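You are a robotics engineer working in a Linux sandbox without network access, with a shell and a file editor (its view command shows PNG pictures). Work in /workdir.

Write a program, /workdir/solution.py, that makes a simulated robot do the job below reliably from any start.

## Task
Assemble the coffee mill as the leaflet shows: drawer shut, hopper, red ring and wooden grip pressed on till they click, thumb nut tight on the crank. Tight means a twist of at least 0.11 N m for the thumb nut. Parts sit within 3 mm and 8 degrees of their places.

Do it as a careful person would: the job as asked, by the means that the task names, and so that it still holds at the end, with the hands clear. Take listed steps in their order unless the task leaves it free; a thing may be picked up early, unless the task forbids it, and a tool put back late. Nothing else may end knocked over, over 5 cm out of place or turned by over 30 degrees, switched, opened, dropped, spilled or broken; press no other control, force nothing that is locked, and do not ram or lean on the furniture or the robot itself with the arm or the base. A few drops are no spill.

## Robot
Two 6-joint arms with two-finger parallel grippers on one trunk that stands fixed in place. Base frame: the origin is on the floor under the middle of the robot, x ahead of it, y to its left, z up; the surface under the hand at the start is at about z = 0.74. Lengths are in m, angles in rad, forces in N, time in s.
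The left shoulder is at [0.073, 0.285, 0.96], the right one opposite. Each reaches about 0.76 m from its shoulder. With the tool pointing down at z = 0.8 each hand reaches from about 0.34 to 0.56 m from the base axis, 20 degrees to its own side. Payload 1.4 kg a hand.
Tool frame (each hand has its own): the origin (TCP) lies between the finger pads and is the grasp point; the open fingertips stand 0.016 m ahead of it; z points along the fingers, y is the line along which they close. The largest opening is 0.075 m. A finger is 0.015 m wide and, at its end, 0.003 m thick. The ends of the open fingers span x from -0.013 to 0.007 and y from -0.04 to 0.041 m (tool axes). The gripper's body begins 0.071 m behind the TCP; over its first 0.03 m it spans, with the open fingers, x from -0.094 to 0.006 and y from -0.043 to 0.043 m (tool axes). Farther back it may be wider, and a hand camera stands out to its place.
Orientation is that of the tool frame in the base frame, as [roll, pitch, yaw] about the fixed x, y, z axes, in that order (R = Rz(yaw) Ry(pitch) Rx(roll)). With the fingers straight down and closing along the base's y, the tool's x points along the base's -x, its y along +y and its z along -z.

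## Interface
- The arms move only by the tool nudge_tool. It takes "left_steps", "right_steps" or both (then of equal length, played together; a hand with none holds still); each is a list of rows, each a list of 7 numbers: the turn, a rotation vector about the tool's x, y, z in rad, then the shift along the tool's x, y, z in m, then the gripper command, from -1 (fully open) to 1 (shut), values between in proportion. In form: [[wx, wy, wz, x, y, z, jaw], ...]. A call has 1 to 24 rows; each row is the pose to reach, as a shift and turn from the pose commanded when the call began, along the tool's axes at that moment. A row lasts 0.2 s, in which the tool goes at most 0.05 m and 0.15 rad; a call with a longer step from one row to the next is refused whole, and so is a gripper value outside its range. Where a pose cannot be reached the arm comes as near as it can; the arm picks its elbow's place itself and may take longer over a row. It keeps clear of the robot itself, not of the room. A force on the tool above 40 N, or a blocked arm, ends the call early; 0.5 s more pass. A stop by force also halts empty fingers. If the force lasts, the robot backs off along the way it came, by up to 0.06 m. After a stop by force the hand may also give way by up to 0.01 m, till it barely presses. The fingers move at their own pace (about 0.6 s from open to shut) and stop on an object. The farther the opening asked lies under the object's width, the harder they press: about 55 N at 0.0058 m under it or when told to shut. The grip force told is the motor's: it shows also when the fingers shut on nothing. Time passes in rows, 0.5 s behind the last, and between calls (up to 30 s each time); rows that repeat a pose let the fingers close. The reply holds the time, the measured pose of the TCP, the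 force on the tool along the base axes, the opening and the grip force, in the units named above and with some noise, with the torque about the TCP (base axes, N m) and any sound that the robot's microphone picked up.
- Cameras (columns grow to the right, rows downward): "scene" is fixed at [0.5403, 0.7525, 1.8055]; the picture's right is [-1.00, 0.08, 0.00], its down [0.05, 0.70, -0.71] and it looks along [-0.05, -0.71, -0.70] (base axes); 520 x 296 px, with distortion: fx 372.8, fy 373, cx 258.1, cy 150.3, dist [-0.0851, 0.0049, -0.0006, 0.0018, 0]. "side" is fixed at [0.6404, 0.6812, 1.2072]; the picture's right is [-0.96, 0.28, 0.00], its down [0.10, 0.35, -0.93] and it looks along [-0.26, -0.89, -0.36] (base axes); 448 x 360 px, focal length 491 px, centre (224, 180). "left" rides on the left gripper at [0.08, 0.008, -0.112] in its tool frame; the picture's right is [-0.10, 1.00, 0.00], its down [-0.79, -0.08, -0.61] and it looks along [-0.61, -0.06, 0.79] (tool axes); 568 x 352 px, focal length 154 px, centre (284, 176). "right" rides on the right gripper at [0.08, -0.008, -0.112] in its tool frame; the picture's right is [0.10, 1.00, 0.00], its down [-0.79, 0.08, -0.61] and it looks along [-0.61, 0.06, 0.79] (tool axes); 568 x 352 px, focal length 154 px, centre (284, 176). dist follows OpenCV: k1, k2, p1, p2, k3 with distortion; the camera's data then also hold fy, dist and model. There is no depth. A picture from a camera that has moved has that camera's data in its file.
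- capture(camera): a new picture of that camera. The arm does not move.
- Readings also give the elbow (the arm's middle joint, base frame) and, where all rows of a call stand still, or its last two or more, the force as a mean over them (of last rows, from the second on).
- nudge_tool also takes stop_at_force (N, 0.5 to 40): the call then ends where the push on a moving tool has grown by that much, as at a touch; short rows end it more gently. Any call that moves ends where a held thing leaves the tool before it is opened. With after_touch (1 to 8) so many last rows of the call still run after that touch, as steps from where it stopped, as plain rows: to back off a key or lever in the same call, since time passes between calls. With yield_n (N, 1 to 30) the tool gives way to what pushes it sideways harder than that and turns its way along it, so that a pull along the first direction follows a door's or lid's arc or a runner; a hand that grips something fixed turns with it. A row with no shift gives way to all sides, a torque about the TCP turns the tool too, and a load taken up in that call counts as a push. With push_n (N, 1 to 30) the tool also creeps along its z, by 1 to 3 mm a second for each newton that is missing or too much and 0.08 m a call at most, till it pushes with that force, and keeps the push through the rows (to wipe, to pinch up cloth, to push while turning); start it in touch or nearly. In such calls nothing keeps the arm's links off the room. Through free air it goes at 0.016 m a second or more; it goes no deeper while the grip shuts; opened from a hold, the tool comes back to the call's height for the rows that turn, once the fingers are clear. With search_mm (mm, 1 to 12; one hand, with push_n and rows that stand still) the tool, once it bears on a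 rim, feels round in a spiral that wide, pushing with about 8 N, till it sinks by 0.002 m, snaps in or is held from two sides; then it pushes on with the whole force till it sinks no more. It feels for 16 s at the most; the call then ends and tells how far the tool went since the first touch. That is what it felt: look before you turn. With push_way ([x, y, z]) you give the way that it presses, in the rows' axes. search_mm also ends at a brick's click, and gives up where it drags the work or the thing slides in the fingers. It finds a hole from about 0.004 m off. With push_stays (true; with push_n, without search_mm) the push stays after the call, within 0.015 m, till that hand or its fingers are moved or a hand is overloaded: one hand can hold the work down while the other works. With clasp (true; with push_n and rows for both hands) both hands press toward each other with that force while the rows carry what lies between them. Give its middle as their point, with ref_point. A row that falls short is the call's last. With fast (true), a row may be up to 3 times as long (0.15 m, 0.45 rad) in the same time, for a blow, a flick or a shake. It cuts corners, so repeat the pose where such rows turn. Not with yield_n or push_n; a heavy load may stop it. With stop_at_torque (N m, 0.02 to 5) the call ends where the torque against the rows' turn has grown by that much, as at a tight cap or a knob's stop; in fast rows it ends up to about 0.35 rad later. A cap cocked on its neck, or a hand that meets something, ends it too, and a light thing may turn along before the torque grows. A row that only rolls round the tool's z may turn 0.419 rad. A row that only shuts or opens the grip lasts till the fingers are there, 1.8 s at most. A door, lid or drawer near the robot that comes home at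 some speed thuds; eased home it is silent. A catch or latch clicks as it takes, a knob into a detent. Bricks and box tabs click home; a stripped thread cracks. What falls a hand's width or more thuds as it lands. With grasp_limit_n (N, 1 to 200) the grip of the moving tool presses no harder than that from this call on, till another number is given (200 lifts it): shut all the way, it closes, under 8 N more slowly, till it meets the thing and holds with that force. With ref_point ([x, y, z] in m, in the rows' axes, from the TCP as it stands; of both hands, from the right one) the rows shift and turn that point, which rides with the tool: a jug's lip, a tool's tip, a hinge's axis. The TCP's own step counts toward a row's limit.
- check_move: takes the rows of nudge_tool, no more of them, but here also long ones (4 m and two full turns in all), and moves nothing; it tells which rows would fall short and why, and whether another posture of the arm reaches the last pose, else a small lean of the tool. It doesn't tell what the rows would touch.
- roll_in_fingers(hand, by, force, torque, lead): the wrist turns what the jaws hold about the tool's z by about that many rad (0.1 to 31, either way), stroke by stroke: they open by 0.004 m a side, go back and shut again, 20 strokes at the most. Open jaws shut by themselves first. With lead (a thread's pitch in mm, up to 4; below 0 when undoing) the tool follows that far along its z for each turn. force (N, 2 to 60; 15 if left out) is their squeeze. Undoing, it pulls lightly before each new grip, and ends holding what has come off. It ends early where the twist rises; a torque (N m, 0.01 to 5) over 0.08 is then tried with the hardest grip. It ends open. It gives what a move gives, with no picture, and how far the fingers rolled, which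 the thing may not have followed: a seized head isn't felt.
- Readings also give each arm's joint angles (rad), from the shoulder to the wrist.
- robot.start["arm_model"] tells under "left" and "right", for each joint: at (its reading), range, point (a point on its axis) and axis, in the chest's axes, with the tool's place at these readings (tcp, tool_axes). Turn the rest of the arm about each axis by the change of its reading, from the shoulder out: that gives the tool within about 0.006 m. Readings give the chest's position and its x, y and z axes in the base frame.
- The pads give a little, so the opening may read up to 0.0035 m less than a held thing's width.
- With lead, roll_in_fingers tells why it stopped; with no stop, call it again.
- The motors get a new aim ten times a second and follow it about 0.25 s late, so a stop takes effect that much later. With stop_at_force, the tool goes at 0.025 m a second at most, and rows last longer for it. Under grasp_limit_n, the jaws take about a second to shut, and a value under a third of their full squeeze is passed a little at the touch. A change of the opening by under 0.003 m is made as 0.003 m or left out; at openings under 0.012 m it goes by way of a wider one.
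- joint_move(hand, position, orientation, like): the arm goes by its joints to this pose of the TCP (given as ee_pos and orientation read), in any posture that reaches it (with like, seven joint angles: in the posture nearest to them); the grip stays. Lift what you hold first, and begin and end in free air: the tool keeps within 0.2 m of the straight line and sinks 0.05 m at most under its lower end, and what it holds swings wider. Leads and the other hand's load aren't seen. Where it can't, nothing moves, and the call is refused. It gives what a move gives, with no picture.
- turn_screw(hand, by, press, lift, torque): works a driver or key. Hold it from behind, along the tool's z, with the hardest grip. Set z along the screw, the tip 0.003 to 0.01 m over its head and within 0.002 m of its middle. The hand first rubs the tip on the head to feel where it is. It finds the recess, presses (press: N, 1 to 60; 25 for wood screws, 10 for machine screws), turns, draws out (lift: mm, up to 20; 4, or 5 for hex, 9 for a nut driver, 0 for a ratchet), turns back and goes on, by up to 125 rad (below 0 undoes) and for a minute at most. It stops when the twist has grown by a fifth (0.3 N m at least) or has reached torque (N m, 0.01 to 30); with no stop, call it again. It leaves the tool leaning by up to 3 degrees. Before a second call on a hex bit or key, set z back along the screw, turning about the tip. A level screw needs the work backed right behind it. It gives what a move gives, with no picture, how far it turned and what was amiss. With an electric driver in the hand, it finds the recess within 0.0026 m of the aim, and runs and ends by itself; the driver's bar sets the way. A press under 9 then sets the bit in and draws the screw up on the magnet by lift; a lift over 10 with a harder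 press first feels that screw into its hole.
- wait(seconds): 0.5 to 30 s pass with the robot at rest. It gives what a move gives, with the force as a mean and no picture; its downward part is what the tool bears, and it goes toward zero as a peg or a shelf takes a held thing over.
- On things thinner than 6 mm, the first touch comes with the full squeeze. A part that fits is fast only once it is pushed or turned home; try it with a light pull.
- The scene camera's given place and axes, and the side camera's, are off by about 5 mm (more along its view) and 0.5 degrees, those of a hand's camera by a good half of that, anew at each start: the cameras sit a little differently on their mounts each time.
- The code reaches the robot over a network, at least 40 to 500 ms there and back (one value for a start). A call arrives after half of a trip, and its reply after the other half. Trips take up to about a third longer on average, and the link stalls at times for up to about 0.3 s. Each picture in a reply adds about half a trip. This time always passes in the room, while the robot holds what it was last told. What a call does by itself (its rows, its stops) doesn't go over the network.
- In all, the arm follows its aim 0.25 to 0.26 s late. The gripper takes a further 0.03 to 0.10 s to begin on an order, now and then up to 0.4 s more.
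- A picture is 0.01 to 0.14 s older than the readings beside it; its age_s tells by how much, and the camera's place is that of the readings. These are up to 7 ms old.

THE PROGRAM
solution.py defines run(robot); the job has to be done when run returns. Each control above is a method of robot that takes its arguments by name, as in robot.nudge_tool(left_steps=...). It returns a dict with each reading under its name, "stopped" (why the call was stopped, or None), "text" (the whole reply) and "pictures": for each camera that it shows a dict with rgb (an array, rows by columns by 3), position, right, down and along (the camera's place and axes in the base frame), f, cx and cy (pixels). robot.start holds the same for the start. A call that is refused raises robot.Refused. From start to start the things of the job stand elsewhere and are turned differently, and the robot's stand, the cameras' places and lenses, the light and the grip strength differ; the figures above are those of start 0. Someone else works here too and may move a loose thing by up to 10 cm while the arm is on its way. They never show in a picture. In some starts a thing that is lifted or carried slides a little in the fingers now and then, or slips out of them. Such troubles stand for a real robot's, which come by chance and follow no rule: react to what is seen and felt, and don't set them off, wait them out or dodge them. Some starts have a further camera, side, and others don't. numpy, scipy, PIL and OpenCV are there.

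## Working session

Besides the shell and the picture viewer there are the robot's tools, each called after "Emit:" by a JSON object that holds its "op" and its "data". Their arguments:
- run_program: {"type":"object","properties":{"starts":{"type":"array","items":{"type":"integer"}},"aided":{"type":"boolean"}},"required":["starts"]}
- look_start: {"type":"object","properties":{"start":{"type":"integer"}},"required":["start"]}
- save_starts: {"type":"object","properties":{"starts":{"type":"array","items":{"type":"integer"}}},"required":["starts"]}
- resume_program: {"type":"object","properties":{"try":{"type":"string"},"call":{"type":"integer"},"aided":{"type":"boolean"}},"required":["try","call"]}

Start 0 reads:
time: 0.0
left_ee_pos: [0.2729, -0.0053, 0.9968]
left_orientation: [-3.135, 0.003, 3.137]
left_wrist_force: [0.1, 0.1, 0.2]
left_wrist_torque: [0.02, 0.01, -0.01]
left_grip_width: 0.0749
left_grip_force: 0.1
left_joint angles: [0.871, 0.513, 0.0, 1.11, 1.511, 1.569, 0.867]
left_elbow: [0.156, 0.1859, 1.19]
right_ee_pos: [0.3013, -0.3272, 0.9949]
right_orientation: [3.135, 0.007, -3.129]
right_wrist_force: [0.4, 0.5, -0.4]
right_wrist_torque: [0.01, -0.01, 0.01]
right_grip_width: 0.0749
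right_grip_force: 0.0
right_joint angles: [-0.098, 0.049, 0.0, 1.716, 1.372, 1.562, -0.11]
right_elbow: [0.093, -0.303, 1.2241]
chest position: [-0.0, -0.0002, 0.9601]
chest axes: [[1.0, 0.0, 0.0], [0.0, 1.0, 0.0], [0.0, 0.0, 1.0]]
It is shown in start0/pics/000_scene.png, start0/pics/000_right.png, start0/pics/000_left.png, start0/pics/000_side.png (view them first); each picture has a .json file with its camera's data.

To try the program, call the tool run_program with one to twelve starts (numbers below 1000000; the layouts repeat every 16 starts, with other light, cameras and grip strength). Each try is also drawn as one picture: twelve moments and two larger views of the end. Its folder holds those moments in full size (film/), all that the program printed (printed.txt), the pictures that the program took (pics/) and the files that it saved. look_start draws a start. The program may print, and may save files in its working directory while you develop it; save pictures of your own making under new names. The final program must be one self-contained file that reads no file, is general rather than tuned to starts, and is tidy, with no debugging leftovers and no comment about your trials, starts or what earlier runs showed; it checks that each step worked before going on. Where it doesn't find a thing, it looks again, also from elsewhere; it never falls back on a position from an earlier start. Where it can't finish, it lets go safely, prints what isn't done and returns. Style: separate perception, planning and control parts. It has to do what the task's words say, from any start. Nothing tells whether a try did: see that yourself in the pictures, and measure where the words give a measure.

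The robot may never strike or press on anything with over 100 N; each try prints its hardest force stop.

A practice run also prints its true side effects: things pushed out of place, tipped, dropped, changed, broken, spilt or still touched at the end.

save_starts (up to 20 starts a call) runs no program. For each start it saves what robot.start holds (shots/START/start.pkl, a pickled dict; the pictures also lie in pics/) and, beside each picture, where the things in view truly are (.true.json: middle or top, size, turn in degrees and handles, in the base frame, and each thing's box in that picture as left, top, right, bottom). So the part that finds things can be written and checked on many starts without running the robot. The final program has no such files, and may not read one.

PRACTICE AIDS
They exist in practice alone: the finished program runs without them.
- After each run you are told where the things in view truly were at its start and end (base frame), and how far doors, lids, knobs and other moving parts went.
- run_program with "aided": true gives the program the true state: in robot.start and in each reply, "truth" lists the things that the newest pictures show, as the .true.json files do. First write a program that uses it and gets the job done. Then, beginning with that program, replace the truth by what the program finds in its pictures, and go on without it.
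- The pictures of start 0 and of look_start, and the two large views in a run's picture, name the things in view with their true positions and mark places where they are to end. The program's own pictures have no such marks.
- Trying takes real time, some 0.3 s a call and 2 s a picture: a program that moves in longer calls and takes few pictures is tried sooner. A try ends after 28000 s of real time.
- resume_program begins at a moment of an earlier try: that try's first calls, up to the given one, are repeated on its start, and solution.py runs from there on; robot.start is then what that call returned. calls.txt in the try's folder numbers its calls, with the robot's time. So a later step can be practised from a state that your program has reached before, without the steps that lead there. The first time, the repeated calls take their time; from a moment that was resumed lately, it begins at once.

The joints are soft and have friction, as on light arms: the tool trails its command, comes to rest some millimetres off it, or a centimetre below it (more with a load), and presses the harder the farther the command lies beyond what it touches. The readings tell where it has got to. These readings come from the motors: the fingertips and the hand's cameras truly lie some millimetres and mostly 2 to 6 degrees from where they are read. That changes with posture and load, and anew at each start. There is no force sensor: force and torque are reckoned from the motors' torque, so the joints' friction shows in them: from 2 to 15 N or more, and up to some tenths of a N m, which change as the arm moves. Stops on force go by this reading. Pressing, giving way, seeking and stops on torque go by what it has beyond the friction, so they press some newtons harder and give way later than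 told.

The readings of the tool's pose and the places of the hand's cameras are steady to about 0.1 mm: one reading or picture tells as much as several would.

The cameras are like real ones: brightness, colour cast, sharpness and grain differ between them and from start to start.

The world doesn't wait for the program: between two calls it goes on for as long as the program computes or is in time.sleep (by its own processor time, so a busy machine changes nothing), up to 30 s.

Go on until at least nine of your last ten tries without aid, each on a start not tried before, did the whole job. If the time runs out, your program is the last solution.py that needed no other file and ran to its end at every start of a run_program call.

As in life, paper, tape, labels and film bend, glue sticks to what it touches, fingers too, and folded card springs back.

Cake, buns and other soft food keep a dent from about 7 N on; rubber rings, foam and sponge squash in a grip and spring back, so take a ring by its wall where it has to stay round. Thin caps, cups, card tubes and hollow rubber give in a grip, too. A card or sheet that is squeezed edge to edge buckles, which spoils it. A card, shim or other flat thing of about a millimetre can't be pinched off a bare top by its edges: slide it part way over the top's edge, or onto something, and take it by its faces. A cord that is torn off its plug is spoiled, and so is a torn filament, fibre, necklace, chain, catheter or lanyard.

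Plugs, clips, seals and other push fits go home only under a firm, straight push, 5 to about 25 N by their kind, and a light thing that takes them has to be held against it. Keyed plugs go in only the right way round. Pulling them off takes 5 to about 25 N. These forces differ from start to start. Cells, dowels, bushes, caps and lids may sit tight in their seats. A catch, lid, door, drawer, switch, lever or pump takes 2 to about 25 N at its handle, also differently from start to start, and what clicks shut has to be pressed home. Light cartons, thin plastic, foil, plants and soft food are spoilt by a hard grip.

```bash
cd /workdir; ls -laR . | head -50; cat start0/pics/*.json; nproc; python3 -c "import cv2, scipy, numpy; print(cv2.__version__, scipy.__version__, numpy.__version__)"; pip list 2>/dev/null
```

```text
.:
total 16
drwxr-xr-x  4 agent agent 4096 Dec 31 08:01 .
drwxr-xr-x 22 root  root  4096 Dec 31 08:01 ..
drwxr-xr-x  2 agent agent 4096 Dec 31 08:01 pics
drwxr-xr-x  3 agent agent 4096 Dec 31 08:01 start0

./pics:
total 8
drwxr-xr-x 2 agent agent 4096 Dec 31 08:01 .
drwxr-xr-x 4 agent agent 4096 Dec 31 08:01 ..

./start0:
total 12
drwxr-xr-x 3 agent agent 4096 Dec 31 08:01 .
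drwxr-xr-x 4 agent agent 4096 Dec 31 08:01 ..
drwxr-xr-x 2 agent agent 4096 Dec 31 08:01 pics

./start0/pics:
total 1024
drwxr-xr-x 2 agent agent   4096 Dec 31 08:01 .
drwxr-xr-x 3 agent agent   4096 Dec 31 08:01 ..
-rw-r--r-- 1 agent agent    197 Jan  1  1970 000_left.json
-rw-r--r-- 1 agent agent 280004 Jan  1  1970 000_left.png
-rw-r--r-- 1 agent agent    197 Jan  1  1970 000_right.json
-rw-r--r-- 1 agent agent 247853 Jan  1  1970 000_right.png
-rw-r--r-- 1 agent agent    277 Jan  1  1970 000_scene.json
-rw-r--r-- 1 agent agent 242980 Jan  1  1970 000_scene.png
-rw-r--r-- 1 agent agent    197 Jan  1  1970 000_side.json
-rw-r--r-- 1 agent agent 243904 Jan  1  1970 000_side.png
{"position": [0.1919, 0.0043, 1.1081], "right": [0.1037, 0.9946, -0.008], "down": [0.7842, -0.0768, 0.6158], "along": [0.6118, -0.07, -0.7879], "f": 154.1, "cx": 284.0, "cy": 176.0, "age_s": 0.028}{"position": [0.2201, -0.3373, 1.1052], "right": [-0.1074, 0.9942, 0.0052], "down": [0.7812, 0.0812, 0.619], "along": [0.615, 0.0705, -0.7854], "f": 154.1, "cx": 284.0, "cy": 176.0, "age_s": 0.039}{"position": [0.5403, 0.7525, 1.8055], "right": [-0.9971, 0.0755, 0.0], "down": [0.0532, 0.7025, -0.7096], "along": [-0.0536, -0.7076, -0.7046], "f": 372.8, "cx": 258.1, "cy": 150.3, "fy": 373.0, "dist": [-0.0851, 0.0049, -0.0006, 0.0018, 0], "model": "radial", "age_s": 0.025}{"position": [0.6404, 0.6812, 1.2072], "right": [-0.9591, 0.2832, 0.0], "down": [0.102, 0.3454, -0.9329], "along": [-0.2642, -0.8947, -0.3602], "f": 490.9, "cx": 224.0, "cy": 180.0, "age_s": 0.037}2
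4.12.0 1.16.1 2.3.5
```

View /workdir/start0/pics/000_scene.png

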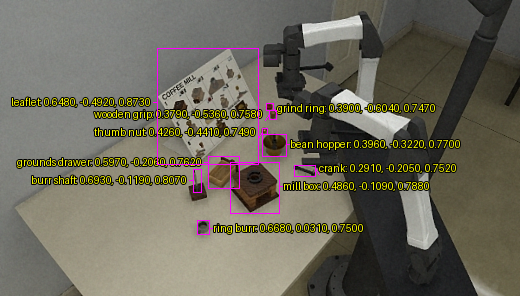

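View /workdir/start0/pics/000_right.png

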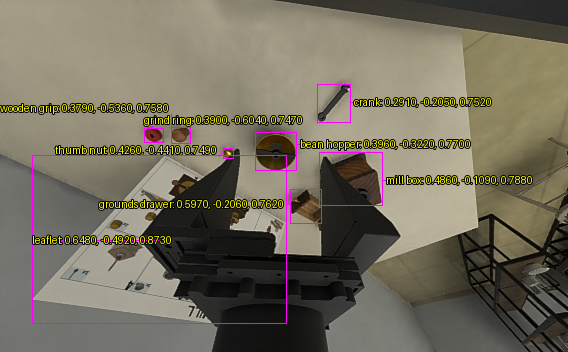

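View /workdir/start0/pics/000_left.png

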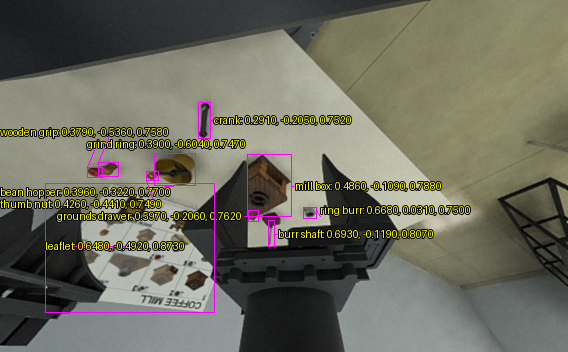

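View /workdir/start0/pics/000_side.png

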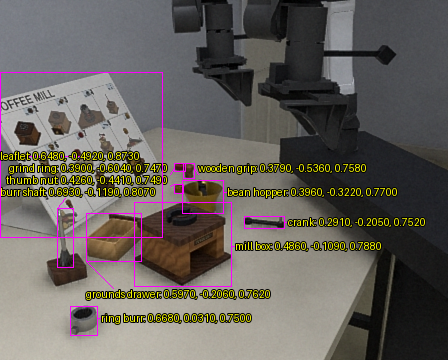

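Emit:
{"op": "save_starts", "data": {"starts": [0,1,2,3,4,5,6,7,8,9,10,11,12,13,14,15]}}

```text
shots/0: start.pkl, pics/000_scene.true.json, pics/000_right.true.json, pics/000_left.true.json, pics/000_side.true.json
shots/1: start.pkl, pics/000_scene.true.json, pics/000_right.true.json, pics/000_left.true.json, pics/000_side.true.json
shots/2: start.pkl, pics/000_scene.true.json, pics/000_right.true.json, pics/000_left.true.json, pics/000_side.true.json
shots/3: start.pkl, pics/000_scene.true.json, pics/000_right.true.json, pics/000_left.true.json, pics/000_side.true.json
shots/4: start.pkl, pics/000_scene.true.json, pics/000_right.true.json, pics/000_left.true.json, pics/000_side.true.json
shots/5: start.pkl, pics/000_scene.true.json, pics/000_right.true.json, pics/000_left.true.json, pics/000_side.true.json
shots/6: start.pkl, pics/000_scene.true.json, pics/000_right.true.json, pics/000_left.true.json, pics/000_side.true.json
shots/7: start.pkl, pics/000_scene.true.json, pics/000_right.true.json, pics/000_left.true.json, pics/000_side.true.json
shots/8: start.pkl, pics/000_scene.true.json, pics/000_right.true.json, pics/000_left.true.json, pics/000_side.true.json
shots/9: start.pkl, pics/000_scene.true.json, pics/000_right.true.json, pics/000_left.true.json, pics/000_side.true.json
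shots/10: start.pkl, pics/000_scene.true.json, pics/000_right.true.json, pics/000_left.true.json, pics/000_side.true.json
shots/11: start.pkl, pics/000_scene.true.json, pics/000_right.true.json, pics/000_left.true.json, pics/000_side.true.json
shots/12: start.pkl, pics/000_scene.true.json, pics/000_right.true.json, pics/000_left.true.json, pics/000_side.true.json
shots/13: start.pkl, pics/000_scene.true.json, pics/000_right.true.json, pics/000_left.true.json, pics/000_side.true.json
shots/14: start.pkl, pics/000_scene.true.json, pics/000_right.true.json, pics/000_left.true.json, pics/000_side.true.json
shots/15: start.pkl, pics/000_scene.true.json, pics/000_right.true.json, pics/000_left.true.json, pics/000_side.true.json
```

```bash
cd /workdir; ls -R shots | head -40; cat shots/0/pics/*scene*.true.json
```

```text
shots:
0
1
10
11
12
13
14
15
2
3
4
5
6
7
8
9

shots/0:
pics
start.pkl

shots/0/pics:
000_left.json
000_left.png
000_left.true.json
000_right.json
000_right.png
000_right.true.json
000_scene.json
000_scene.png
000_scene.true.json
000_side.json
000_side.png
000_side.true.json

shots/1:
pics
start.pkl

{"time_s": 0.0, "things": [{"name": "mill box", "centre": [0.486, -0.109, 0.788], "size": [0.128, 0.128, 0.096], "yaw": -149.0, "tilt": 0, "foot_top_z": [0.74, 0.836], "box": [230, 162, 279, 213]}, {"name": "grounds drawer", "centre": [0.597, -0.206, 0.762], "size": [0.078, 0.121, 0.045], "yaw": -35.0, "tilt": 0, "foot_top_z": [0.74, 0.785], "box": [208, 156, 239, 188]}, {"name": "ring burr", "centre": [0.668, 0.031, 0.75], "size": [0.052, 0.037, 0.02], "yaw": -127.0, "tilt": 0, "foot_top_z": [0.74, 0.76], "box": [197, 220, 209, 234]}, {"name": "burr shaft", "centre": [0.693, -0.119, 0.807], "size": [0.025, 0.025, 0.124], "yaw": -164.0, "tilt": 0, "foot_top_z":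 [0.745, 0.868], "box": [193, 169, 201, 192]}, {"name": "crank", "centre": [0.291, -0.205, 0.752], "size": [0.088, 0.019, 0.024], "yaw": 149.0, "tilt": 0, "foot_top_z": [0.74, 0.764], "box": [294, 165, 315, 176]}, {"name": "bean hopper", "centre": [0.396, -0.322, 0.77], "size": [0.09, 0.089, 0.061], "yaw": -96.0, "tilt": 0, "foot_top_z": [0.74, 0.801], "box": [262, 134, 286, 156]}, {"name": "grind ring", "centre": [0.39, -0.604, 0.747], "size": [0.028, 0.028, 0.014], "yaw": -175.0, "tilt": 0, "foot_top_z": [0.74, 0.753], "box": [266, 103, 273, 110]}, {"name": "thumb nut", "centre": [0.426, -0.441, 0.749], "size": [0.023, 0.023, 0.019], "yaw": 17.0, "tilt": 0, "foot_top_z": [0.74, 0.759], "box": [262, 128, 267, 134]}, {"name": "wooden grip", "centre": [0.379, -0.536, 0.758], "size": [0.03, 0.03, 0.036], "yaw": -66.0, "tilt": 0, "foot_top_z": [0.74, 0.776], "box": [269, 110, 276, 119]}, {"name": "leaflet", "centre": [0.648, -0.492, 0.873], "size": [0.42, 0.193, 0.265], "yaw": -128.0, "tilt": 0, "foot_top_z": [0.74, 1.005], "box": [157, 48, 258, 164]}]}
```

```bash
cd /workdir; cat > tr.py <<'E'
import json,glob,pickle,sys
def truth(s):
    d={}
    for f in glob.glob(f'shots/{s}/pics/*.true.json'):
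        for t in json.load(open(f))['things']:
            d[t['name']]=t
    return d
if __name__=='__main__':
  for s in range(16):
    d=truth(s)
    st=pickle.load(open(f'shots/{s}/start.pkl','rb'))
    print(s, st['left_ee_pos'], st['right_ee_pos'], st['chest position'], list(st['pictures']))
    for n,t in sorted(d.items()):
        print('   ',n,t['centre'],t['size'],t['yaw'],t['tilt'],t['foot_top_z'],{k:v for k,v in t.items() if k not in('name','centre','size','yaw','tilt','foot_top_z','box')})
E
python3 tr.py; python3 -c "
import pickle
st=pickle.load(open('shots/0/start.pkl','rb'))
for k,v in st.items():
    if k!='pictures': print(k,':',v)
for k,v in st['pictures'].items(): print(k,{a:(b if a!='rgb' else b.shape) for a,b in v.items()})
"
```

```text
0 [0.2729, -0.0053, 0.9968] [0.3013, -0.3272, 0.9949] [-0.0, -0.0002, 0.9601] ['scene', 'right', 'left', 'side']
    bean hopper [0.396, -0.322, 0.77] [0.09, 0.089, 0.061] -96.0 0 [0.74, 0.801] {}
    burr shaft [0.693, -0.119, 0.807] [0.025, 0.025, 0.124] -164.0 0 [0.745, 0.868] {}
    crank [0.291, -0.205, 0.752] [0.088, 0.019, 0.024] 149.0 0 [0.74, 0.764] {}
    grind ring [0.39, -0.604, 0.747] [0.028, 0.028, 0.014] -175.0 0 [0.74, 0.753] {}
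    grounds drawer [0.597, -0.206, 0.762] [0.078, 0.121, 0.045] -35.0 0 [0.74, 0.785] {}
    leaflet [0.648, -0.492, 0.873] [0.42, 0.193, 0.265] -128.0 0 [0.74, 1.005] {}
    mill box [0.486, -0.109, 0.788] [0.128, 0.128, 0.096] -149.0 0 [0.74, 0.836] {}
    ring burr [0.668, 0.031, 0.75] [0.052, 0.037, 0.02] -127.0 0 [0.74, 0.76] {}
    thumb nut [0.426, -0.441, 0.749] [0.023, 0.023, 0.019] 17.0 0 [0.74, 0.759] {}
    wooden grip [0.379, -0.536, 0.758] [0.03, 0.03, 0.036] -66.0 0 [0.74, 0.776] {}
1 [0.299, 0.2585, 0.9942] [0.2637, -0.0665, 0.9957] [0.0001, -0.0001, 0.9601] ['scene', 'right', 'left', 'side']
    bean hopper [0.399, 0.238, 0.77] [0.09, 0.089, 0.061] -175.0 0 [0.74, 0.801] {}
    burr shaft [0.503, 0.229, 0.807] [0.025, 0.025, 0.124] -124.0 0 [0.745, 0.868] {}
    crank [0.545, -0.169, 0.752] [0.088, 0.019, 0.024] -102.0 0 [0.74, 0.764] {}
    grind ring [0.682, 0.218, 0.747] [0.028, 0.028, 0.014] -58.0 0 [0.74, 0.753] {}
    grounds drawer [0.624, 0.373, 0.762] [0.078, 0.121, 0.045] -154.0 0 [0.74, 0.785] {}
    mill box [0.549, 0.094, 0.788] [0.128, 0.128, 0.096] 108.0 0 [0.74, 0.836] {}
    ring burr [0.397, 0.391, 0.75] [0.052, 0.037, 0.02] -4.0 0 [0.74, 0.76] {}
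    shaft block [0.503, 0.229, 0.751] [0.056, 0.056, 0.023] -124.0 0 [0.74, 0.763] {}
    thumb nut [0.497, -0.124, 0.749] [0.023, 0.023, 0.019] 78.0 0 [0.74, 0.759] {}
    wooden grip [0.367, 0.121, 0.758] [0.03, 0.03, 0.036] 4.0 0 [0.74, 0.776] {}
2 [0.2261, 0.4983, 0.994] [0.2692, -0.0549, 0.9953] [0.0, 0.0001, 0.96] ['scene', 'right', 'left', 'side']
    bean hopper [0.526, -0.308, 0.77] [0.09, 0.089, 0.061] 74.0 0 [0.74, 0.801] {}
    burr shaft [0.625, 0.359, 0.807] [0.025, 0.025, 0.124] -61.0 0 [0.745, 0.868] {}
    crank [0.491, 0.127, 0.752] [0.088, 0.019, 0.024] 116.0 0 [0.74, 0.764] {}
    grind ring [0.516, 0.232, 0.747] [0.028, 0.028, 0.014] -57.0 0 [0.74, 0.753] {}
    grounds drawer [0.462, 0.35, 0.762] [0.078, 0.121, 0.045] 167.0 0 [0.74, 0.785] {}
    mill box [0.567, -0.013, 0.788] [0.128, 0.128, 0.096] -73.0 0 [0.74, 0.836] {}
    ring burr [0.41, 0.167, 0.75] [0.052, 0.037, 0.02] -133.0 0 [0.74, 0.76] {}
    thumb nut [0.4, 0.024, 0.749] [0.023, 0.023, 0.019] 174.0 0 [0.74, 0.759] {}
    wooden grip [0.348, 0.086, 0.758] [0.03, 0.03, 0.036] -23.0 0 [0.74, 0.776] {}
3 [0.1929, 0.5227, 0.994] [0.3056, -0.3823, 0.9933] [0.0001, -0.0001, 0.9599] ['scene', 'right', 'left', 'side']
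    bean hopper [0.759, -0.063, 0.77] [0.09, 0.089, 0.061] 65.0 0 [0.74, 0.801] {}
    burr shaft [0.583, 0.477, 0.807] [0.025, 0.025, 0.124] -115.0 0 [0.745, 0.868] {}
    crank [0.377, 0.06, 0.752] [0.088, 0.019, 0.024] 30.0 0 [0.74, 0.764] {}
    grind ring [0.525, 0.369, 0.747] [0.028, 0.028, 0.014] -7.0 0 [0.74, 0.753] {}
    grounds drawer [0.351, 0.198, 0.762] [0.078, 0.121, 0.045] -172.0 0 [0.74, 0.785] {}
    mill box [0.625, 0.231, 0.788] [0.128, 0.128, 0.096] 75.0 0 [0.74, 0.836] {}
    ring burr [0.456, 0.451, 0.75] [0.052, 0.037, 0.02] 19.0 0 [0.74, 0.76] {}
    thumb nut [0.537, -0.051, 0.749] [0.023, 0.023, 0.019] -166.0 0 [0.74, 0.759] {}
    wooden grip [0.513, -0.191, 0.758] [0.03, 0.03, 0.036] -34.0 0 [0.74, 0.776] {}
4 [0.3095, 0.1223, 0.9958] [0.2621, -0.4597, 0.9925] [0.0, -0.0, 0.96] ['scene', 'right', 'left', 'side']
    bean hopper [0.577, -0.263, 0.77] [0.09, 0.089, 0.061] 98.0 0 [0.74, 0.801] {}
    burr shaft [0.614, 0.134, 0.807] [0.025, 0.025, 0.124] -106.0 0 [0.745, 0.868] {}
    crank [0.44, -0.232, 0.752] [0.088, 0.019, 0.024] 106.0 0 [0.74, 0.764] {}
    grind ring [0.354, -0.082, 0.747] [0.028, 0.028, 0.014] 65.0 0 [0.74, 0.753] {}
    grounds drawer [0.447, 0.186, 0.762] [0.078, 0.121, 0.045] 98.0 0 [0.74, 0.785] {}
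    mill box [0.53, -0.003, 0.788] [0.128, 0.128, 0.096] -88.0 0 [0.74, 0.836] {}
    ring burr [0.46, 0.307, 0.75] [0.052, 0.037, 0.02] -115.0 0 [0.74, 0.76] {}
    shaft block [0.614, 0.134, 0.751] [0.056, 0.056, 0.023] -106.0 0 [0.74, 0.763] {}
    thumb nut [0.745, -0.33, 0.749] [0.023, 0.023, 0.019] -114.0 0 [0.74, 0.759] {}
    wooden grip [0.417, 0.023, 0.758] [0.03, 0.03, 0.036] 68.0 0 [0.74, 0.776] {}
5 [0.3131, 0.1119, 0.9946] [0.3131, -0.1192, 0.9946] [-0.0002, -0.0001, 0.9601] ['scene', 'right', 'left', 'side']
    bean hopper [0.628, -0.089, 0.77] [0.09, 0.089, 0.061] 97.0 0 [0.74, 0.801] {}
    burr shaft [0.527, 0.306, 0.807] [0.025, 0.025, 0.124] -102.0 0 [0.745, 0.868] {}
    crank [0.523, -0.221, 0.752] [0.088, 0.019, 0.024] 78.0 0 [0.74, 0.764] {}
    grind ring [0.642, 0.105, 0.747] [0.028, 0.028, 0.014] 147.0 0 [0.74, 0.753] {}
    grounds drawer [0.517, 0.198, 0.762] [0.078, 0.121, 0.045] -86.0 0 [0.74, 0.785] {}
    mill box [0.532, 0.043, 0.788] [0.128, 0.128, 0.096] -91.0 0 [0.74, 0.836] {}
    ring burr [0.33, -0.008, 0.75] [0.052, 0.037, 0.02] 116.0 0 [0.74, 0.76] {}
    shaft block [0.527, 0.306, 0.751] [0.056, 0.056, 0.023] -102.0 0 [0.74, 0.763] {}
    thumb nut [0.38, -0.208, 0.749] [0.023, 0.023, 0.019] -2.0 0 [0.74, 0.759] {}
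    wooden grip [0.415, -0.097, 0.758] [0.03, 0.03, 0.036] 103.0 0 [0.74, 0.776] {}
6 [0.287, 0.4236, 0.9922] [0.283, -0.1754, 1.0296] [0.0001, -0.0001, 0.96] ['scene', 'right', 'left', 'side']
    bean hopper [0.609, -0.22, 0.77] [0.09, 0.089, 0.061] 109.0 0 [0.74, 0.801] {}
    burr shaft [0.657, 0.11, 0.807] [0.025, 0.025, 0.124] -107.0 0 [0.745, 0.868] {}
    crank [0.361, -0.063, 0.752] [0.088, 0.019, 0.024] -76.0 0 [0.74, 0.764] {}
    grind ring [0.323, -0.196, 0.747] [0.028, 0.028, 0.014] 166.0 0 [0.74, 0.753] {}
    grounds drawer [0.46, 0.073, 0.762] [0.078, 0.121, 0.045] 75.0 0 [0.74, 0.785] {}
    mill box [0.517, -0.078, 0.788] [0.128, 0.128, 0.096] -88.0 0 [0.74, 0.836] {}
    ring burr [0.652, 0.258, 0.75] [0.052, 0.037, 0.02] -145.0 0 [0.74, 0.76] {}
    thumb nut [0.483, -0.33, 0.749] [0.023, 0.023, 0.019] -76.0 0 [0.74, 0.759] {}
    wooden grip [0.563, -0.362, 0.758] [0.03, 0.03, 0.036] -155.0 0 [0.74, 0.776] {}
7 [0.2713, -0.0048, 0.9968] [0.3277, -0.3557, 0.9954] [0.0002, -0.0001, 0.96] ['scene', 'right', 'left', 'side']
    bean hopper [0.338, -0.38, 0.77] [0.09, 0.089, 0.061] 135.0 0 [0.74, 0.801] {}
    burr shaft [0.669, -0.043, 0.807] [0.025, 0.025, 0.124] -124.0 0 [0.745, 0.868] {}
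    crank [0.547, -0.311, 0.752] [0.088, 0.019, 0.024] -71.0 0 [0.74, 0.764] {}
    grind ring [0.45, -0.273, 0.747] [0.028, 0.028, 0.014] 33.0 0 [0.74, 0.753] {}
    grounds drawer [0.769, -0.125, 0.762] [0.078, 0.121, 0.045] -127.0 0 [0.74, 0.785] {}
    mill box [0.494, -0.118, 0.788] [0.128, 0.128, 0.096] 152.0 0 [0.74, 0.836] {}
    ring burr [0.665, -0.245, 0.75] [0.052, 0.037, 0.02] 32.0 0 [0.74, 0.76] {}
    thumb nut [0.464, -0.548, 0.749] [0.023, 0.023, 0.019] -58.0 0 [0.74, 0.759] {}
    wooden grip [0.56, -0.416, 0.758] [0.03, 0.03, 0.036] -158.0 0 [0.74, 0.776] {}
8 [0.3082, 0.2448, 0.9949] [0.2929, -0.4104, 0.9933] [-0.0001, -0.0001, 0.9601] ['scene', 'right', 'left', 'side']
    bean hopper [0.515, -0.042, 0.77] [0.09, 0.089, 0.061] -45.0 0 [0.74, 0.801] {}
    burr shaft [0.67, 0.292, 0.807] [0.025, 0.025, 0.124] -82.0 0 [0.745, 0.868] {}
    crank [0.379, -0.004, 0.752] [0.088, 0.019, 0.024] 103.0 0 [0.74, 0.764] {}
    grind ring [0.509, 0.159, 0.747] [0.028, 0.028, 0.014] 137.0 0 [0.74, 0.753] {}
    grounds drawer [0.378, 0.17, 0.762] [0.078, 0.121, 0.045] -179.0 0 [0.74, 0.785] {}
    mill box [0.637, 0.136, 0.788] [0.128, 0.128, 0.096] 117.0 0 [0.74, 0.836] {}
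    ring burr [0.417, 0.397, 0.75] [0.052, 0.037, 0.02] -132.0 0 [0.74, 0.76] {}
    shaft block [0.67, 0.292, 0.751] [0.056, 0.056, 0.023] -82.0 0 [0.74, 0.763] {}
    thumb nut [0.609, -0.173, 0.749] [0.023, 0.023, 0.019] -37.0 0 [0.74, 0.759] {}
    wooden grip [0.391, -0.12, 0.758] [0.03, 0.03, 0.036] 161.0 0 [0.74, 0.776] {}
9 [0.2857, 0.4241, 0.9943] [0.2308, -0.494, 1.0248] [-0.0002, -0.0, 0.96] ['scene', 'right', 'left', 'side']
    bean hopper [0.515, -0.228, 0.77] [0.09, 0.089, 0.061] -59.0 0 [0.74, 0.801] {}
    burr shaft [0.522, 0.175, 0.807] [0.025, 0.025, 0.124] -59.0 0 [0.745, 0.868] {}
    crank [0.585, -0.373, 0.752] [0.088, 0.019, 0.024] -86.0 0 [0.74, 0.764] {}
    grind ring [0.348, -0.022, 0.747] [0.028, 0.028, 0.014] -157.0 0 [0.74, 0.753] {}
    grounds drawer [0.502, 0.298, 0.762] [0.078, 0.121, 0.045] -49.0 0 [0.74, 0.785] {}
    mill box [0.539, 0.009, 0.788] [0.128, 0.128, 0.096] 121.0 0 [0.74, 0.836] {}
    ring burr [0.671, 0.034, 0.75] [0.052, 0.037, 0.02] 177.0 0 [0.74, 0.76] {}
    shaft block [0.522, 0.175, 0.751] [0.056, 0.056, 0.023] -59.0 0 [0.74, 0.763] {}
    thumb nut [0.537, -0.352, 0.749] [0.023, 0.023, 0.019] 48.0 0 [0.74, 0.759] {}
    wooden grip [0.334, -0.178, 0.758] [0.03, 0.03, 0.036] -51.0 0 [0.74, 0.776] {}
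10 [0.2699, 0.0513, 0.9956] [0.2929, -0.2643, 0.9949] [-0.0001, 0.0, 0.96] ['scene', 'right', 'left', 'side']
    bean hopper [0.367, -0.149, 0.77] [0.09, 0.089, 0.061] -149.0 0 [0.74, 0.801] {}
    burr shaft [0.571, 0.18, 0.807] [0.025, 0.025, 0.124] -56.0 0 [0.745, 0.868] {}
    crank [0.321, -0.292, 0.752] [0.088, 0.019, 0.024] -64.0 0 [0.74, 0.764] {}
    grind ring [0.427, -0.292, 0.747] [0.028, 0.028, 0.014] -83.0 0 [0.74, 0.753] {}
    grounds drawer [0.548, 0.047, 0.762] [0.078, 0.121, 0.045] -102.0 0 [0.74, 0.785] {}
    mill box [0.56, -0.125, 0.788] [0.128, 0.128, 0.096] -154.0 0 [0.74, 0.836] {}
    ring burr [0.454, 0.274, 0.75] [0.052, 0.037, 0.02] 26.0 0 [0.74, 0.76] {}
    shaft block [0.571, 0.18, 0.751] [0.056, 0.056, 0.023] -56.0 0 [0.74, 0.763] {}
    thumb nut [0.493, -0.253, 0.749] [0.023, 0.023, 0.019] 135.0 0 [0.74, 0.759] {}
    wooden grip [0.598, -0.326, 0.758] [0.03, 0.03, 0.036] 41.0 0 [0.74, 0.776] {}
11 [0.2863, 0.4252, 0.9931] [0.2332, -0.4941, 0.9932] [0.0001, 0.0, 0.96] ['scene', 'right', 'left', 'side']
    bean hopper [0.538, -0.374, 0.77] [0.09, 0.089, 0.061] 108.0 0 [0.74, 0.801] {}
    burr shaft [0.508, 0.209, 0.807] [0.025, 0.025, 0.124] -106.0 0 [0.745, 0.868] {}
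    crank [0.477, -0.037, 0.752] [0.088, 0.019, 0.024] 90.0 0 [0.74, 0.764] {}
    grind ring [0.719, -0.283, 0.747] [0.028, 0.028, 0.014] 69.0 0 [0.74, 0.753] {}
    grounds drawer [0.356, -0.156, 0.762] [0.078, 0.121, 0.045] -95.0 0 [0.74, 0.785] {}
    mill box [0.611, -0.013, 0.788] [0.128, 0.128, 0.096] -170.0 0 [0.74, 0.836] {}
    ring burr [0.412, -0.005, 0.75] [0.052, 0.037, 0.02] -34.0 0 [0.74, 0.76] {}
    shaft block [0.508, 0.209, 0.751] [0.056, 0.056, 0.023] -106.0 0 [0.74, 0.763] {}
    thumb nut [0.386, -0.245, 0.749] [0.023, 0.023, 0.019] 68.0 0 [0.74, 0.759] {}
    wooden grip [0.507, -0.215, 0.758] [0.03, 0.03, 0.036] -133.0 0 [0.74, 0.776] {}
12 [0.3005, 0.3955, 0.9932] [0.3089, -0.2845, 0.9949] [-0.0001, 0.0001, 0.9599] ['scene', 'right', 'left', 'side']
    bean hopper [0.491, -0.039, 0.77] [0.09, 0.089, 0.061] 78.0 0 [0.74, 0.801] {}
    burr shaft [0.621, 0.165, 0.807] [0.025, 0.025, 0.124] -88.0 0 [0.745, 0.868] {}
    crank [0.325, -0.099, 0.752] [0.088, 0.019, 0.024] 2.0 0 [0.74, 0.764] {}
    grind ring [0.459, -0.16, 0.747] [0.028, 0.028, 0.014] 145.0 0 [0.74, 0.753] {}
    grounds drawer [0.63, 0.026, 0.762] [0.078, 0.121, 0.045] 85.0 0 [0.74, 0.785] {}
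    mill box [0.53, -0.34, 0.788] [0.128, 0.128, 0.096] -60.0 0 [0.74, 0.836] {}
    ring burr [0.509, 0.126, 0.75] [0.052, 0.037, 0.02] -28.0 0 [0.74, 0.76] {}
    thumb nut [0.616, -0.162, 0.749] [0.023, 0.023, 0.019] 66.0 0 [0.74, 0.759] {}
    wooden grip [0.713, -0.134, 0.758] [0.03, 0.03, 0.036] -159.0 0 [0.74, 0.776] {}
13 [0.3252, 0.2236, 0.9949] [0.267, -0.0622, 0.9955] [0.0, -0.0002, 0.9599] ['scene', 'right', 'left', 'side']
    bean hopper [0.668, 0.123, 0.77] [0.09, 0.089, 0.061] 104.0 0 [0.74, 0.801] {}
    burr shaft [0.637, 0.408, 0.807] [0.025, 0.025, 0.124] -95.0 0 [0.745, 0.868] {}
    crank [0.377, 0.119, 0.752] [0.088, 0.019, 0.024] -138.0 0 [0.74, 0.764] {}
    grind ring [0.643, -0.056, 0.747] [0.028, 0.028, 0.014] -44.0 0 [0.74, 0.753] {}
    grounds drawer [0.34, 0.264, 0.762] [0.078, 0.121, 0.045] 46.0 0 [0.74, 0.785] {}
    mill box [0.519, 0.11, 0.788] [0.128, 0.128, 0.096] 169.0 0 [0.74, 0.836] {}
    ring burr [0.583, 0.235, 0.75] [0.052, 0.037, 0.02] -73.0 0 [0.74, 0.76] {}
    shaft block [0.637, 0.408, 0.751] [0.056, 0.056, 0.023] -95.0 0 [0.74, 0.763] {}
    thumb nut [0.507, -0.069, 0.749] [0.023, 0.023, 0.019] -52.0 0 [0.74, 0.759] {}
    wooden grip [0.361, 0.035, 0.758] [0.03, 0.03, 0.036] -39.0 0 [0.74, 0.776] {}
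14 [0.2565, 0.0916, 0.9954] [0.3059, -0.1417, 0.9976] [-0.0001, -0.0, 0.9599] ['scene', 'right', 'left', 'side']
    bean hopper [0.601, -0.246, 0.77] [0.09, 0.089, 0.061] -24.0 0 [0.74, 0.801] {}
    burr shaft [0.62, 0.284, 0.807] [0.025, 0.025, 0.124] -125.0 0 [0.745, 0.868] {}
    crank [0.475, -0.27, 0.752] [0.088, 0.019, 0.024] -152.0 0 [0.74, 0.764] {}
    grind ring [0.371, 0.029, 0.747] [0.028, 0.028, 0.014] -140.0 0 [0.74, 0.753] {}
    grounds drawer [0.491, 0.134, 0.762] [0.078, 0.121, 0.045] 5.0 0 [0.74, 0.785] {}
    mill box [0.596, -0.013, 0.788] [0.128, 0.128, 0.096] -180.0 0 [0.74, 0.836] {}
    ring burr [0.401, 0.303, 0.75] [0.052, 0.037, 0.02] 146.0 0 [0.74, 0.76] {}
    thumb nut [0.362, -0.15, 0.749] [0.023, 0.023, 0.019] 11.0 0 [0.74, 0.759] {}
    wooden grip [0.45, 0.035, 0.758] [0.03, 0.03, 0.036] -107.0 0 [0.74, 0.776] {}
15 [0.2735, 0.0156, 0.9961] [0.2876, -0.2691, 1.016] [0.0001, -0.0, 0.9599] ['scene', 'right', 'left', 'side']
    bean hopper [0.431, -0.291, 0.77] [0.09, 0.089, 0.061] -158.0 0 [0.74, 0.801] {}
    burr shaft [0.745, -0.158, 0.807] [0.025, 0.025, 0.124] -166.0 0 [0.745, 0.868] {}
    crank [0.447, -0.521, 0.752] [0.088, 0.019, 0.024] 153.0 0 [0.74, 0.764] {}
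    grind ring [0.351, -0.154, 0.747] [0.028, 0.028, 0.014] -19.0 0 [0.74, 0.753] {}
    grounds drawer [0.463, -0.074, 0.762] [0.078, 0.121, 0.045] -53.0 0 [0.74, 0.785] {}
    mill box [0.603, -0.235, 0.788] [0.128, 0.128, 0.096] -147.0 0 [0.74, 0.836] {}
    ring burr [0.688, -0.012, 0.75] [0.052, 0.037, 0.02] -86.0 0 [0.74, 0.76] {}
    thumb nut [0.388, -0.393, 0.749] [0.023, 0.023, 0.019] -16.0 0 [0.74, 0.759] {}
    wooden grip [0.563, -0.357, 0.758] [0.03, 0.03, 0.036] 13.0 0 [0.74, 0.776] {}
stopped : None
text : time: 0.0
left_ee_pos: [0.2729, -0.0053, 0.9968]
left_orientation: [-3.135, 0.003, 3.137]
left_wrist_force: [0.1, 0.1, 0.2]
left_wrist_torque: [0.02, 0.01, -0.01]
left_grip_width: 0.0749
left_grip_force: 0.1
left_joint angles: [0.871, 0.513, 0.0, 1.11, 1.511, 1.569, 0.867]
left_elbow: [0.156, 0.1859, 1.19]
right_ee_pos: [0.3013, -0.3272, 0.9949]
right_orientation: [3.135, 0.007, -3.129]
right_wrist_force: [0.4, 0.5, -0.4]
right_wrist_torque: [0.01, -0.01, 0.01]
right_grip_width: 0.0749
right_grip_force: 0.0
right_joint angles: [-0.098, 0.049, 0.0, 1.716, 1.372, 1.562, -0.11]
right_elbow: [0.093, -0.303, 1.2241]
chest position: [-0.0, -0.0002, 0.9601]
chest axes: [[1.0, 0.0, 0.0], [0.0, 1.0, 0.0], [0.0, 0.0, 1.0]]
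time : 0.0
left_ee_pos : [0.2729, -0.0053, 0.9968]
left_orientation : [-3.135, 0.003, 3.137]
left_wrist_force : [0.1, 0.1, 0.2]
left_wrist_torque : [0.02, 0.01, -0.01]
left_grip_width : 0.0749
left_grip_force : 0.1
left_joint angles : [0.871, 0.513, 0.0, 1.11, 1.511, 1.569, 0.867]
left_elbow : [0.156, 0.1859, 1.19]
right_ee_pos : [0.3013, -0.3272, 0.9949]
right_orientation : [3.135, 0.007, -3.129]
right_wrist_force : [0.4, 0.5, -0.4]
right_wrist_torque : [0.01, -0.01, 0.01]
right_grip_width : 0.0749
right_grip_force : 0.0
right_joint angles : [-0.098, 0.049, 0.0, 1.716, 1.372, 1.562, -0.11]
right_elbow : [0.093, -0.303, 1.2241]
chest position : [-0.0, -0.0002, 0.9601]
chest axes : [[1.0, 0.0, 0.0], [0.0, 1.0, 0.0], [0.0, 0.0, 1.0]]
arm_model : {'left': {'at': [0.87109, 0.5126, 0.0, 1.11038, 1.51093, 1.56905, 0.86673], 'range': [[-2.58309, 3.01942], [-1.53589, 2.05949], [0.0, 0.0], [0.03491, 3.05433], [-1.53589, 1.53589], [0.03491, 3.10669], [-2.05949, 2.05949]], 'point': [[0.06, 0.3, -0.0409], [0.0729, 0.2847, 0.0], [0.0729, 0.2847, 0.0], [0.1562, 0.1856, 0.2301], [0.3158, -0.004, 0.2772], [0.3416, -0.0346, 0.2035], [0.3163, -0.0046, 0.1679]], 'axis': [[0.0, 0.0, -1.0], [0.7651, 0.644, 0.0], [0.0, 0.0, 0.0], [0.7651, 0.644, 0.0], [0.7651, 0.644, 0.0], [0.6439, -0.765, 0.0076], [-0.0035, 0.007, 1.0]], 'slides': [False, False, False, False, False, False, False], 'tcp': [0.2728, -0.0053, 0.0367], 'tool_axes': [[-1.0, 0.0045, -0.0035], [0.0045, 1.0, -0.007], [0.0035, -0.007, -1.0]]}, 'right': {'at': [-0.09774, 0.04887, 0.0, 1.71479, 1.37113, 1.56242, -0.10908], 'range': [[-2.58309, 3.01942], [-1.53589, 2.05949], [0.0, 0.0], [0.03491, 3.05433], [-1.53589, 1.53589], [0.03491, 3.10669], [-2.05949, 2.05949]], 'point': [[0.06, -0.3, -0.0409], [0.0799, -0.3019, 0.0], [0.0799, -0.3019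, 0.0], [0.0927, -0.3032, 0.2637], [0.3435, -0.3278, 0.2756], [0.3833, -0.3317, 0.2019], [0.3443, -0.3276, 0.1663]], 'axis': [[0.0, 0.0, 1.0], [0.0976, 0.9952, 0.0], [0.0, 0.0, 0.0], [0.0976, 0.9952, 0.0], [0.0976, 0.9952, 0.0], [-0.9952, 0.0976, -0.0067], [0.0075, 0.0077, -0.9999]], 'slides': [False, False, False, False, False, False, False], 'tcp': [0.3012, -0.3271, 0.035], 'tool_axes': [[-0.9999, -0.0114, -0.0076], [-0.0114, 0.9999, 0.0076], [0.0075, 0.0077, -0.9999]]}}
scene {'position': array([0.5403, 0.7525, 1.8055]), 'right': array([-0.9971,  0.0755,  0.    ]), 'down': array([ 0.0532,  0.7025, -0.7096]), 'along': array([-0.0536, -0.7076, -0.7046]), 'f': 372.8, 'cx': 258.1, 'cy': 150.3, 'fy': 373.0, 'dist': array([-0.0851,  0.0049, -0.0006,  0.0018,  0.    ]), 'model': 'radial', 'age_s': 0.025, 'rgb': (296, 520, 3)}
right {'position': array([ 0.2201, -0.3373,  1.1052]), 'right': array([-0.1074,  0.9942,  0.0052]), 'down': array([0.7812, 0.0812, 0.619 ]), 'along': array([ 0.615 ,  0.0705, -0.7854]), 'f': 154.1, 'cx': 284.0, 'cy': 176.0, 'age_s': 0.039, 'rgb': (352, 568, 3)}
left {'position': array([0.1919, 0.0043, 1.1081]), 'right': array([ 0.1037,  0.9946, -0.008 ]), 'down': array([ 0.7842, -0.0768,  0.6158]), 'along': array([ 0.6118, -0.07  , -0.7879]), 'f': 154.1, 'cx': 284.0, 'cy': 176.0, 'age_s': 0.028, 'rgb': (352, 568, 3)}
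side {'position': array([0.6404, 0.6812, 1.2072]), 'right': array([-0.9591,  0.2832,  0.    ]), 'down': array([ 0.102 ,  0.3454, -0.9329]), 'along': array([-0.2642, -0.8947, -0.3602]), 'f': 490.9, 'cx': 224.0, 'cy': 180.0, 'age_s': 0.037, 'rgb': (360, 448, 3)}
```

```bash
cd /workdir; mkdir -p v; python3 -c "
import cv2,numpy as np
for cam in ['scene','side']:
  ims=[cv2.imread(f'shots/{s}/pics/000_{cam}.png') for s in range(16)]
  print([i.shape for i in ims])
  H=max(i.shape[0] for i in ims);W=max(i.shape[1] for i in ims)
  ims=[cv2.copyMakeBorder(i,0,H-i.shape[0],0,W-i.shape[1],0) for i in ims]
  cv2.imwrite(f'v/all_{cam}.png',np.vstack([np.hstack(ims[i*4:i*4+4]) for i in range(4)]))
"
```

```text
[(296, 520, 3), (296, 520, 3), (296, 520, 3), (296, 520, 3), (296, 520, 3), (296, 520, 3), (296, 520, 3), (296, 520, 3), (296, 520, 3), (296, 520, 3), (296, 520, 3), (296, 520, 3), (296, 520, 3), (296, 520, 3), (296, 520, 3), (296, 520, 3)]
[(360, 448, 3), (360, 448, 3), (360, 448, 3), (360, 448, 3), (360, 448, 3), (360, 448, 3), (360, 448, 3), (360, 448, 3), (360, 448, 3), (360, 448, 3), (360, 448, 3), (360, 448, 3), (360, 448, 3), (360, 448, 3), (360, 448, 3), (360, 448, 3)]
```

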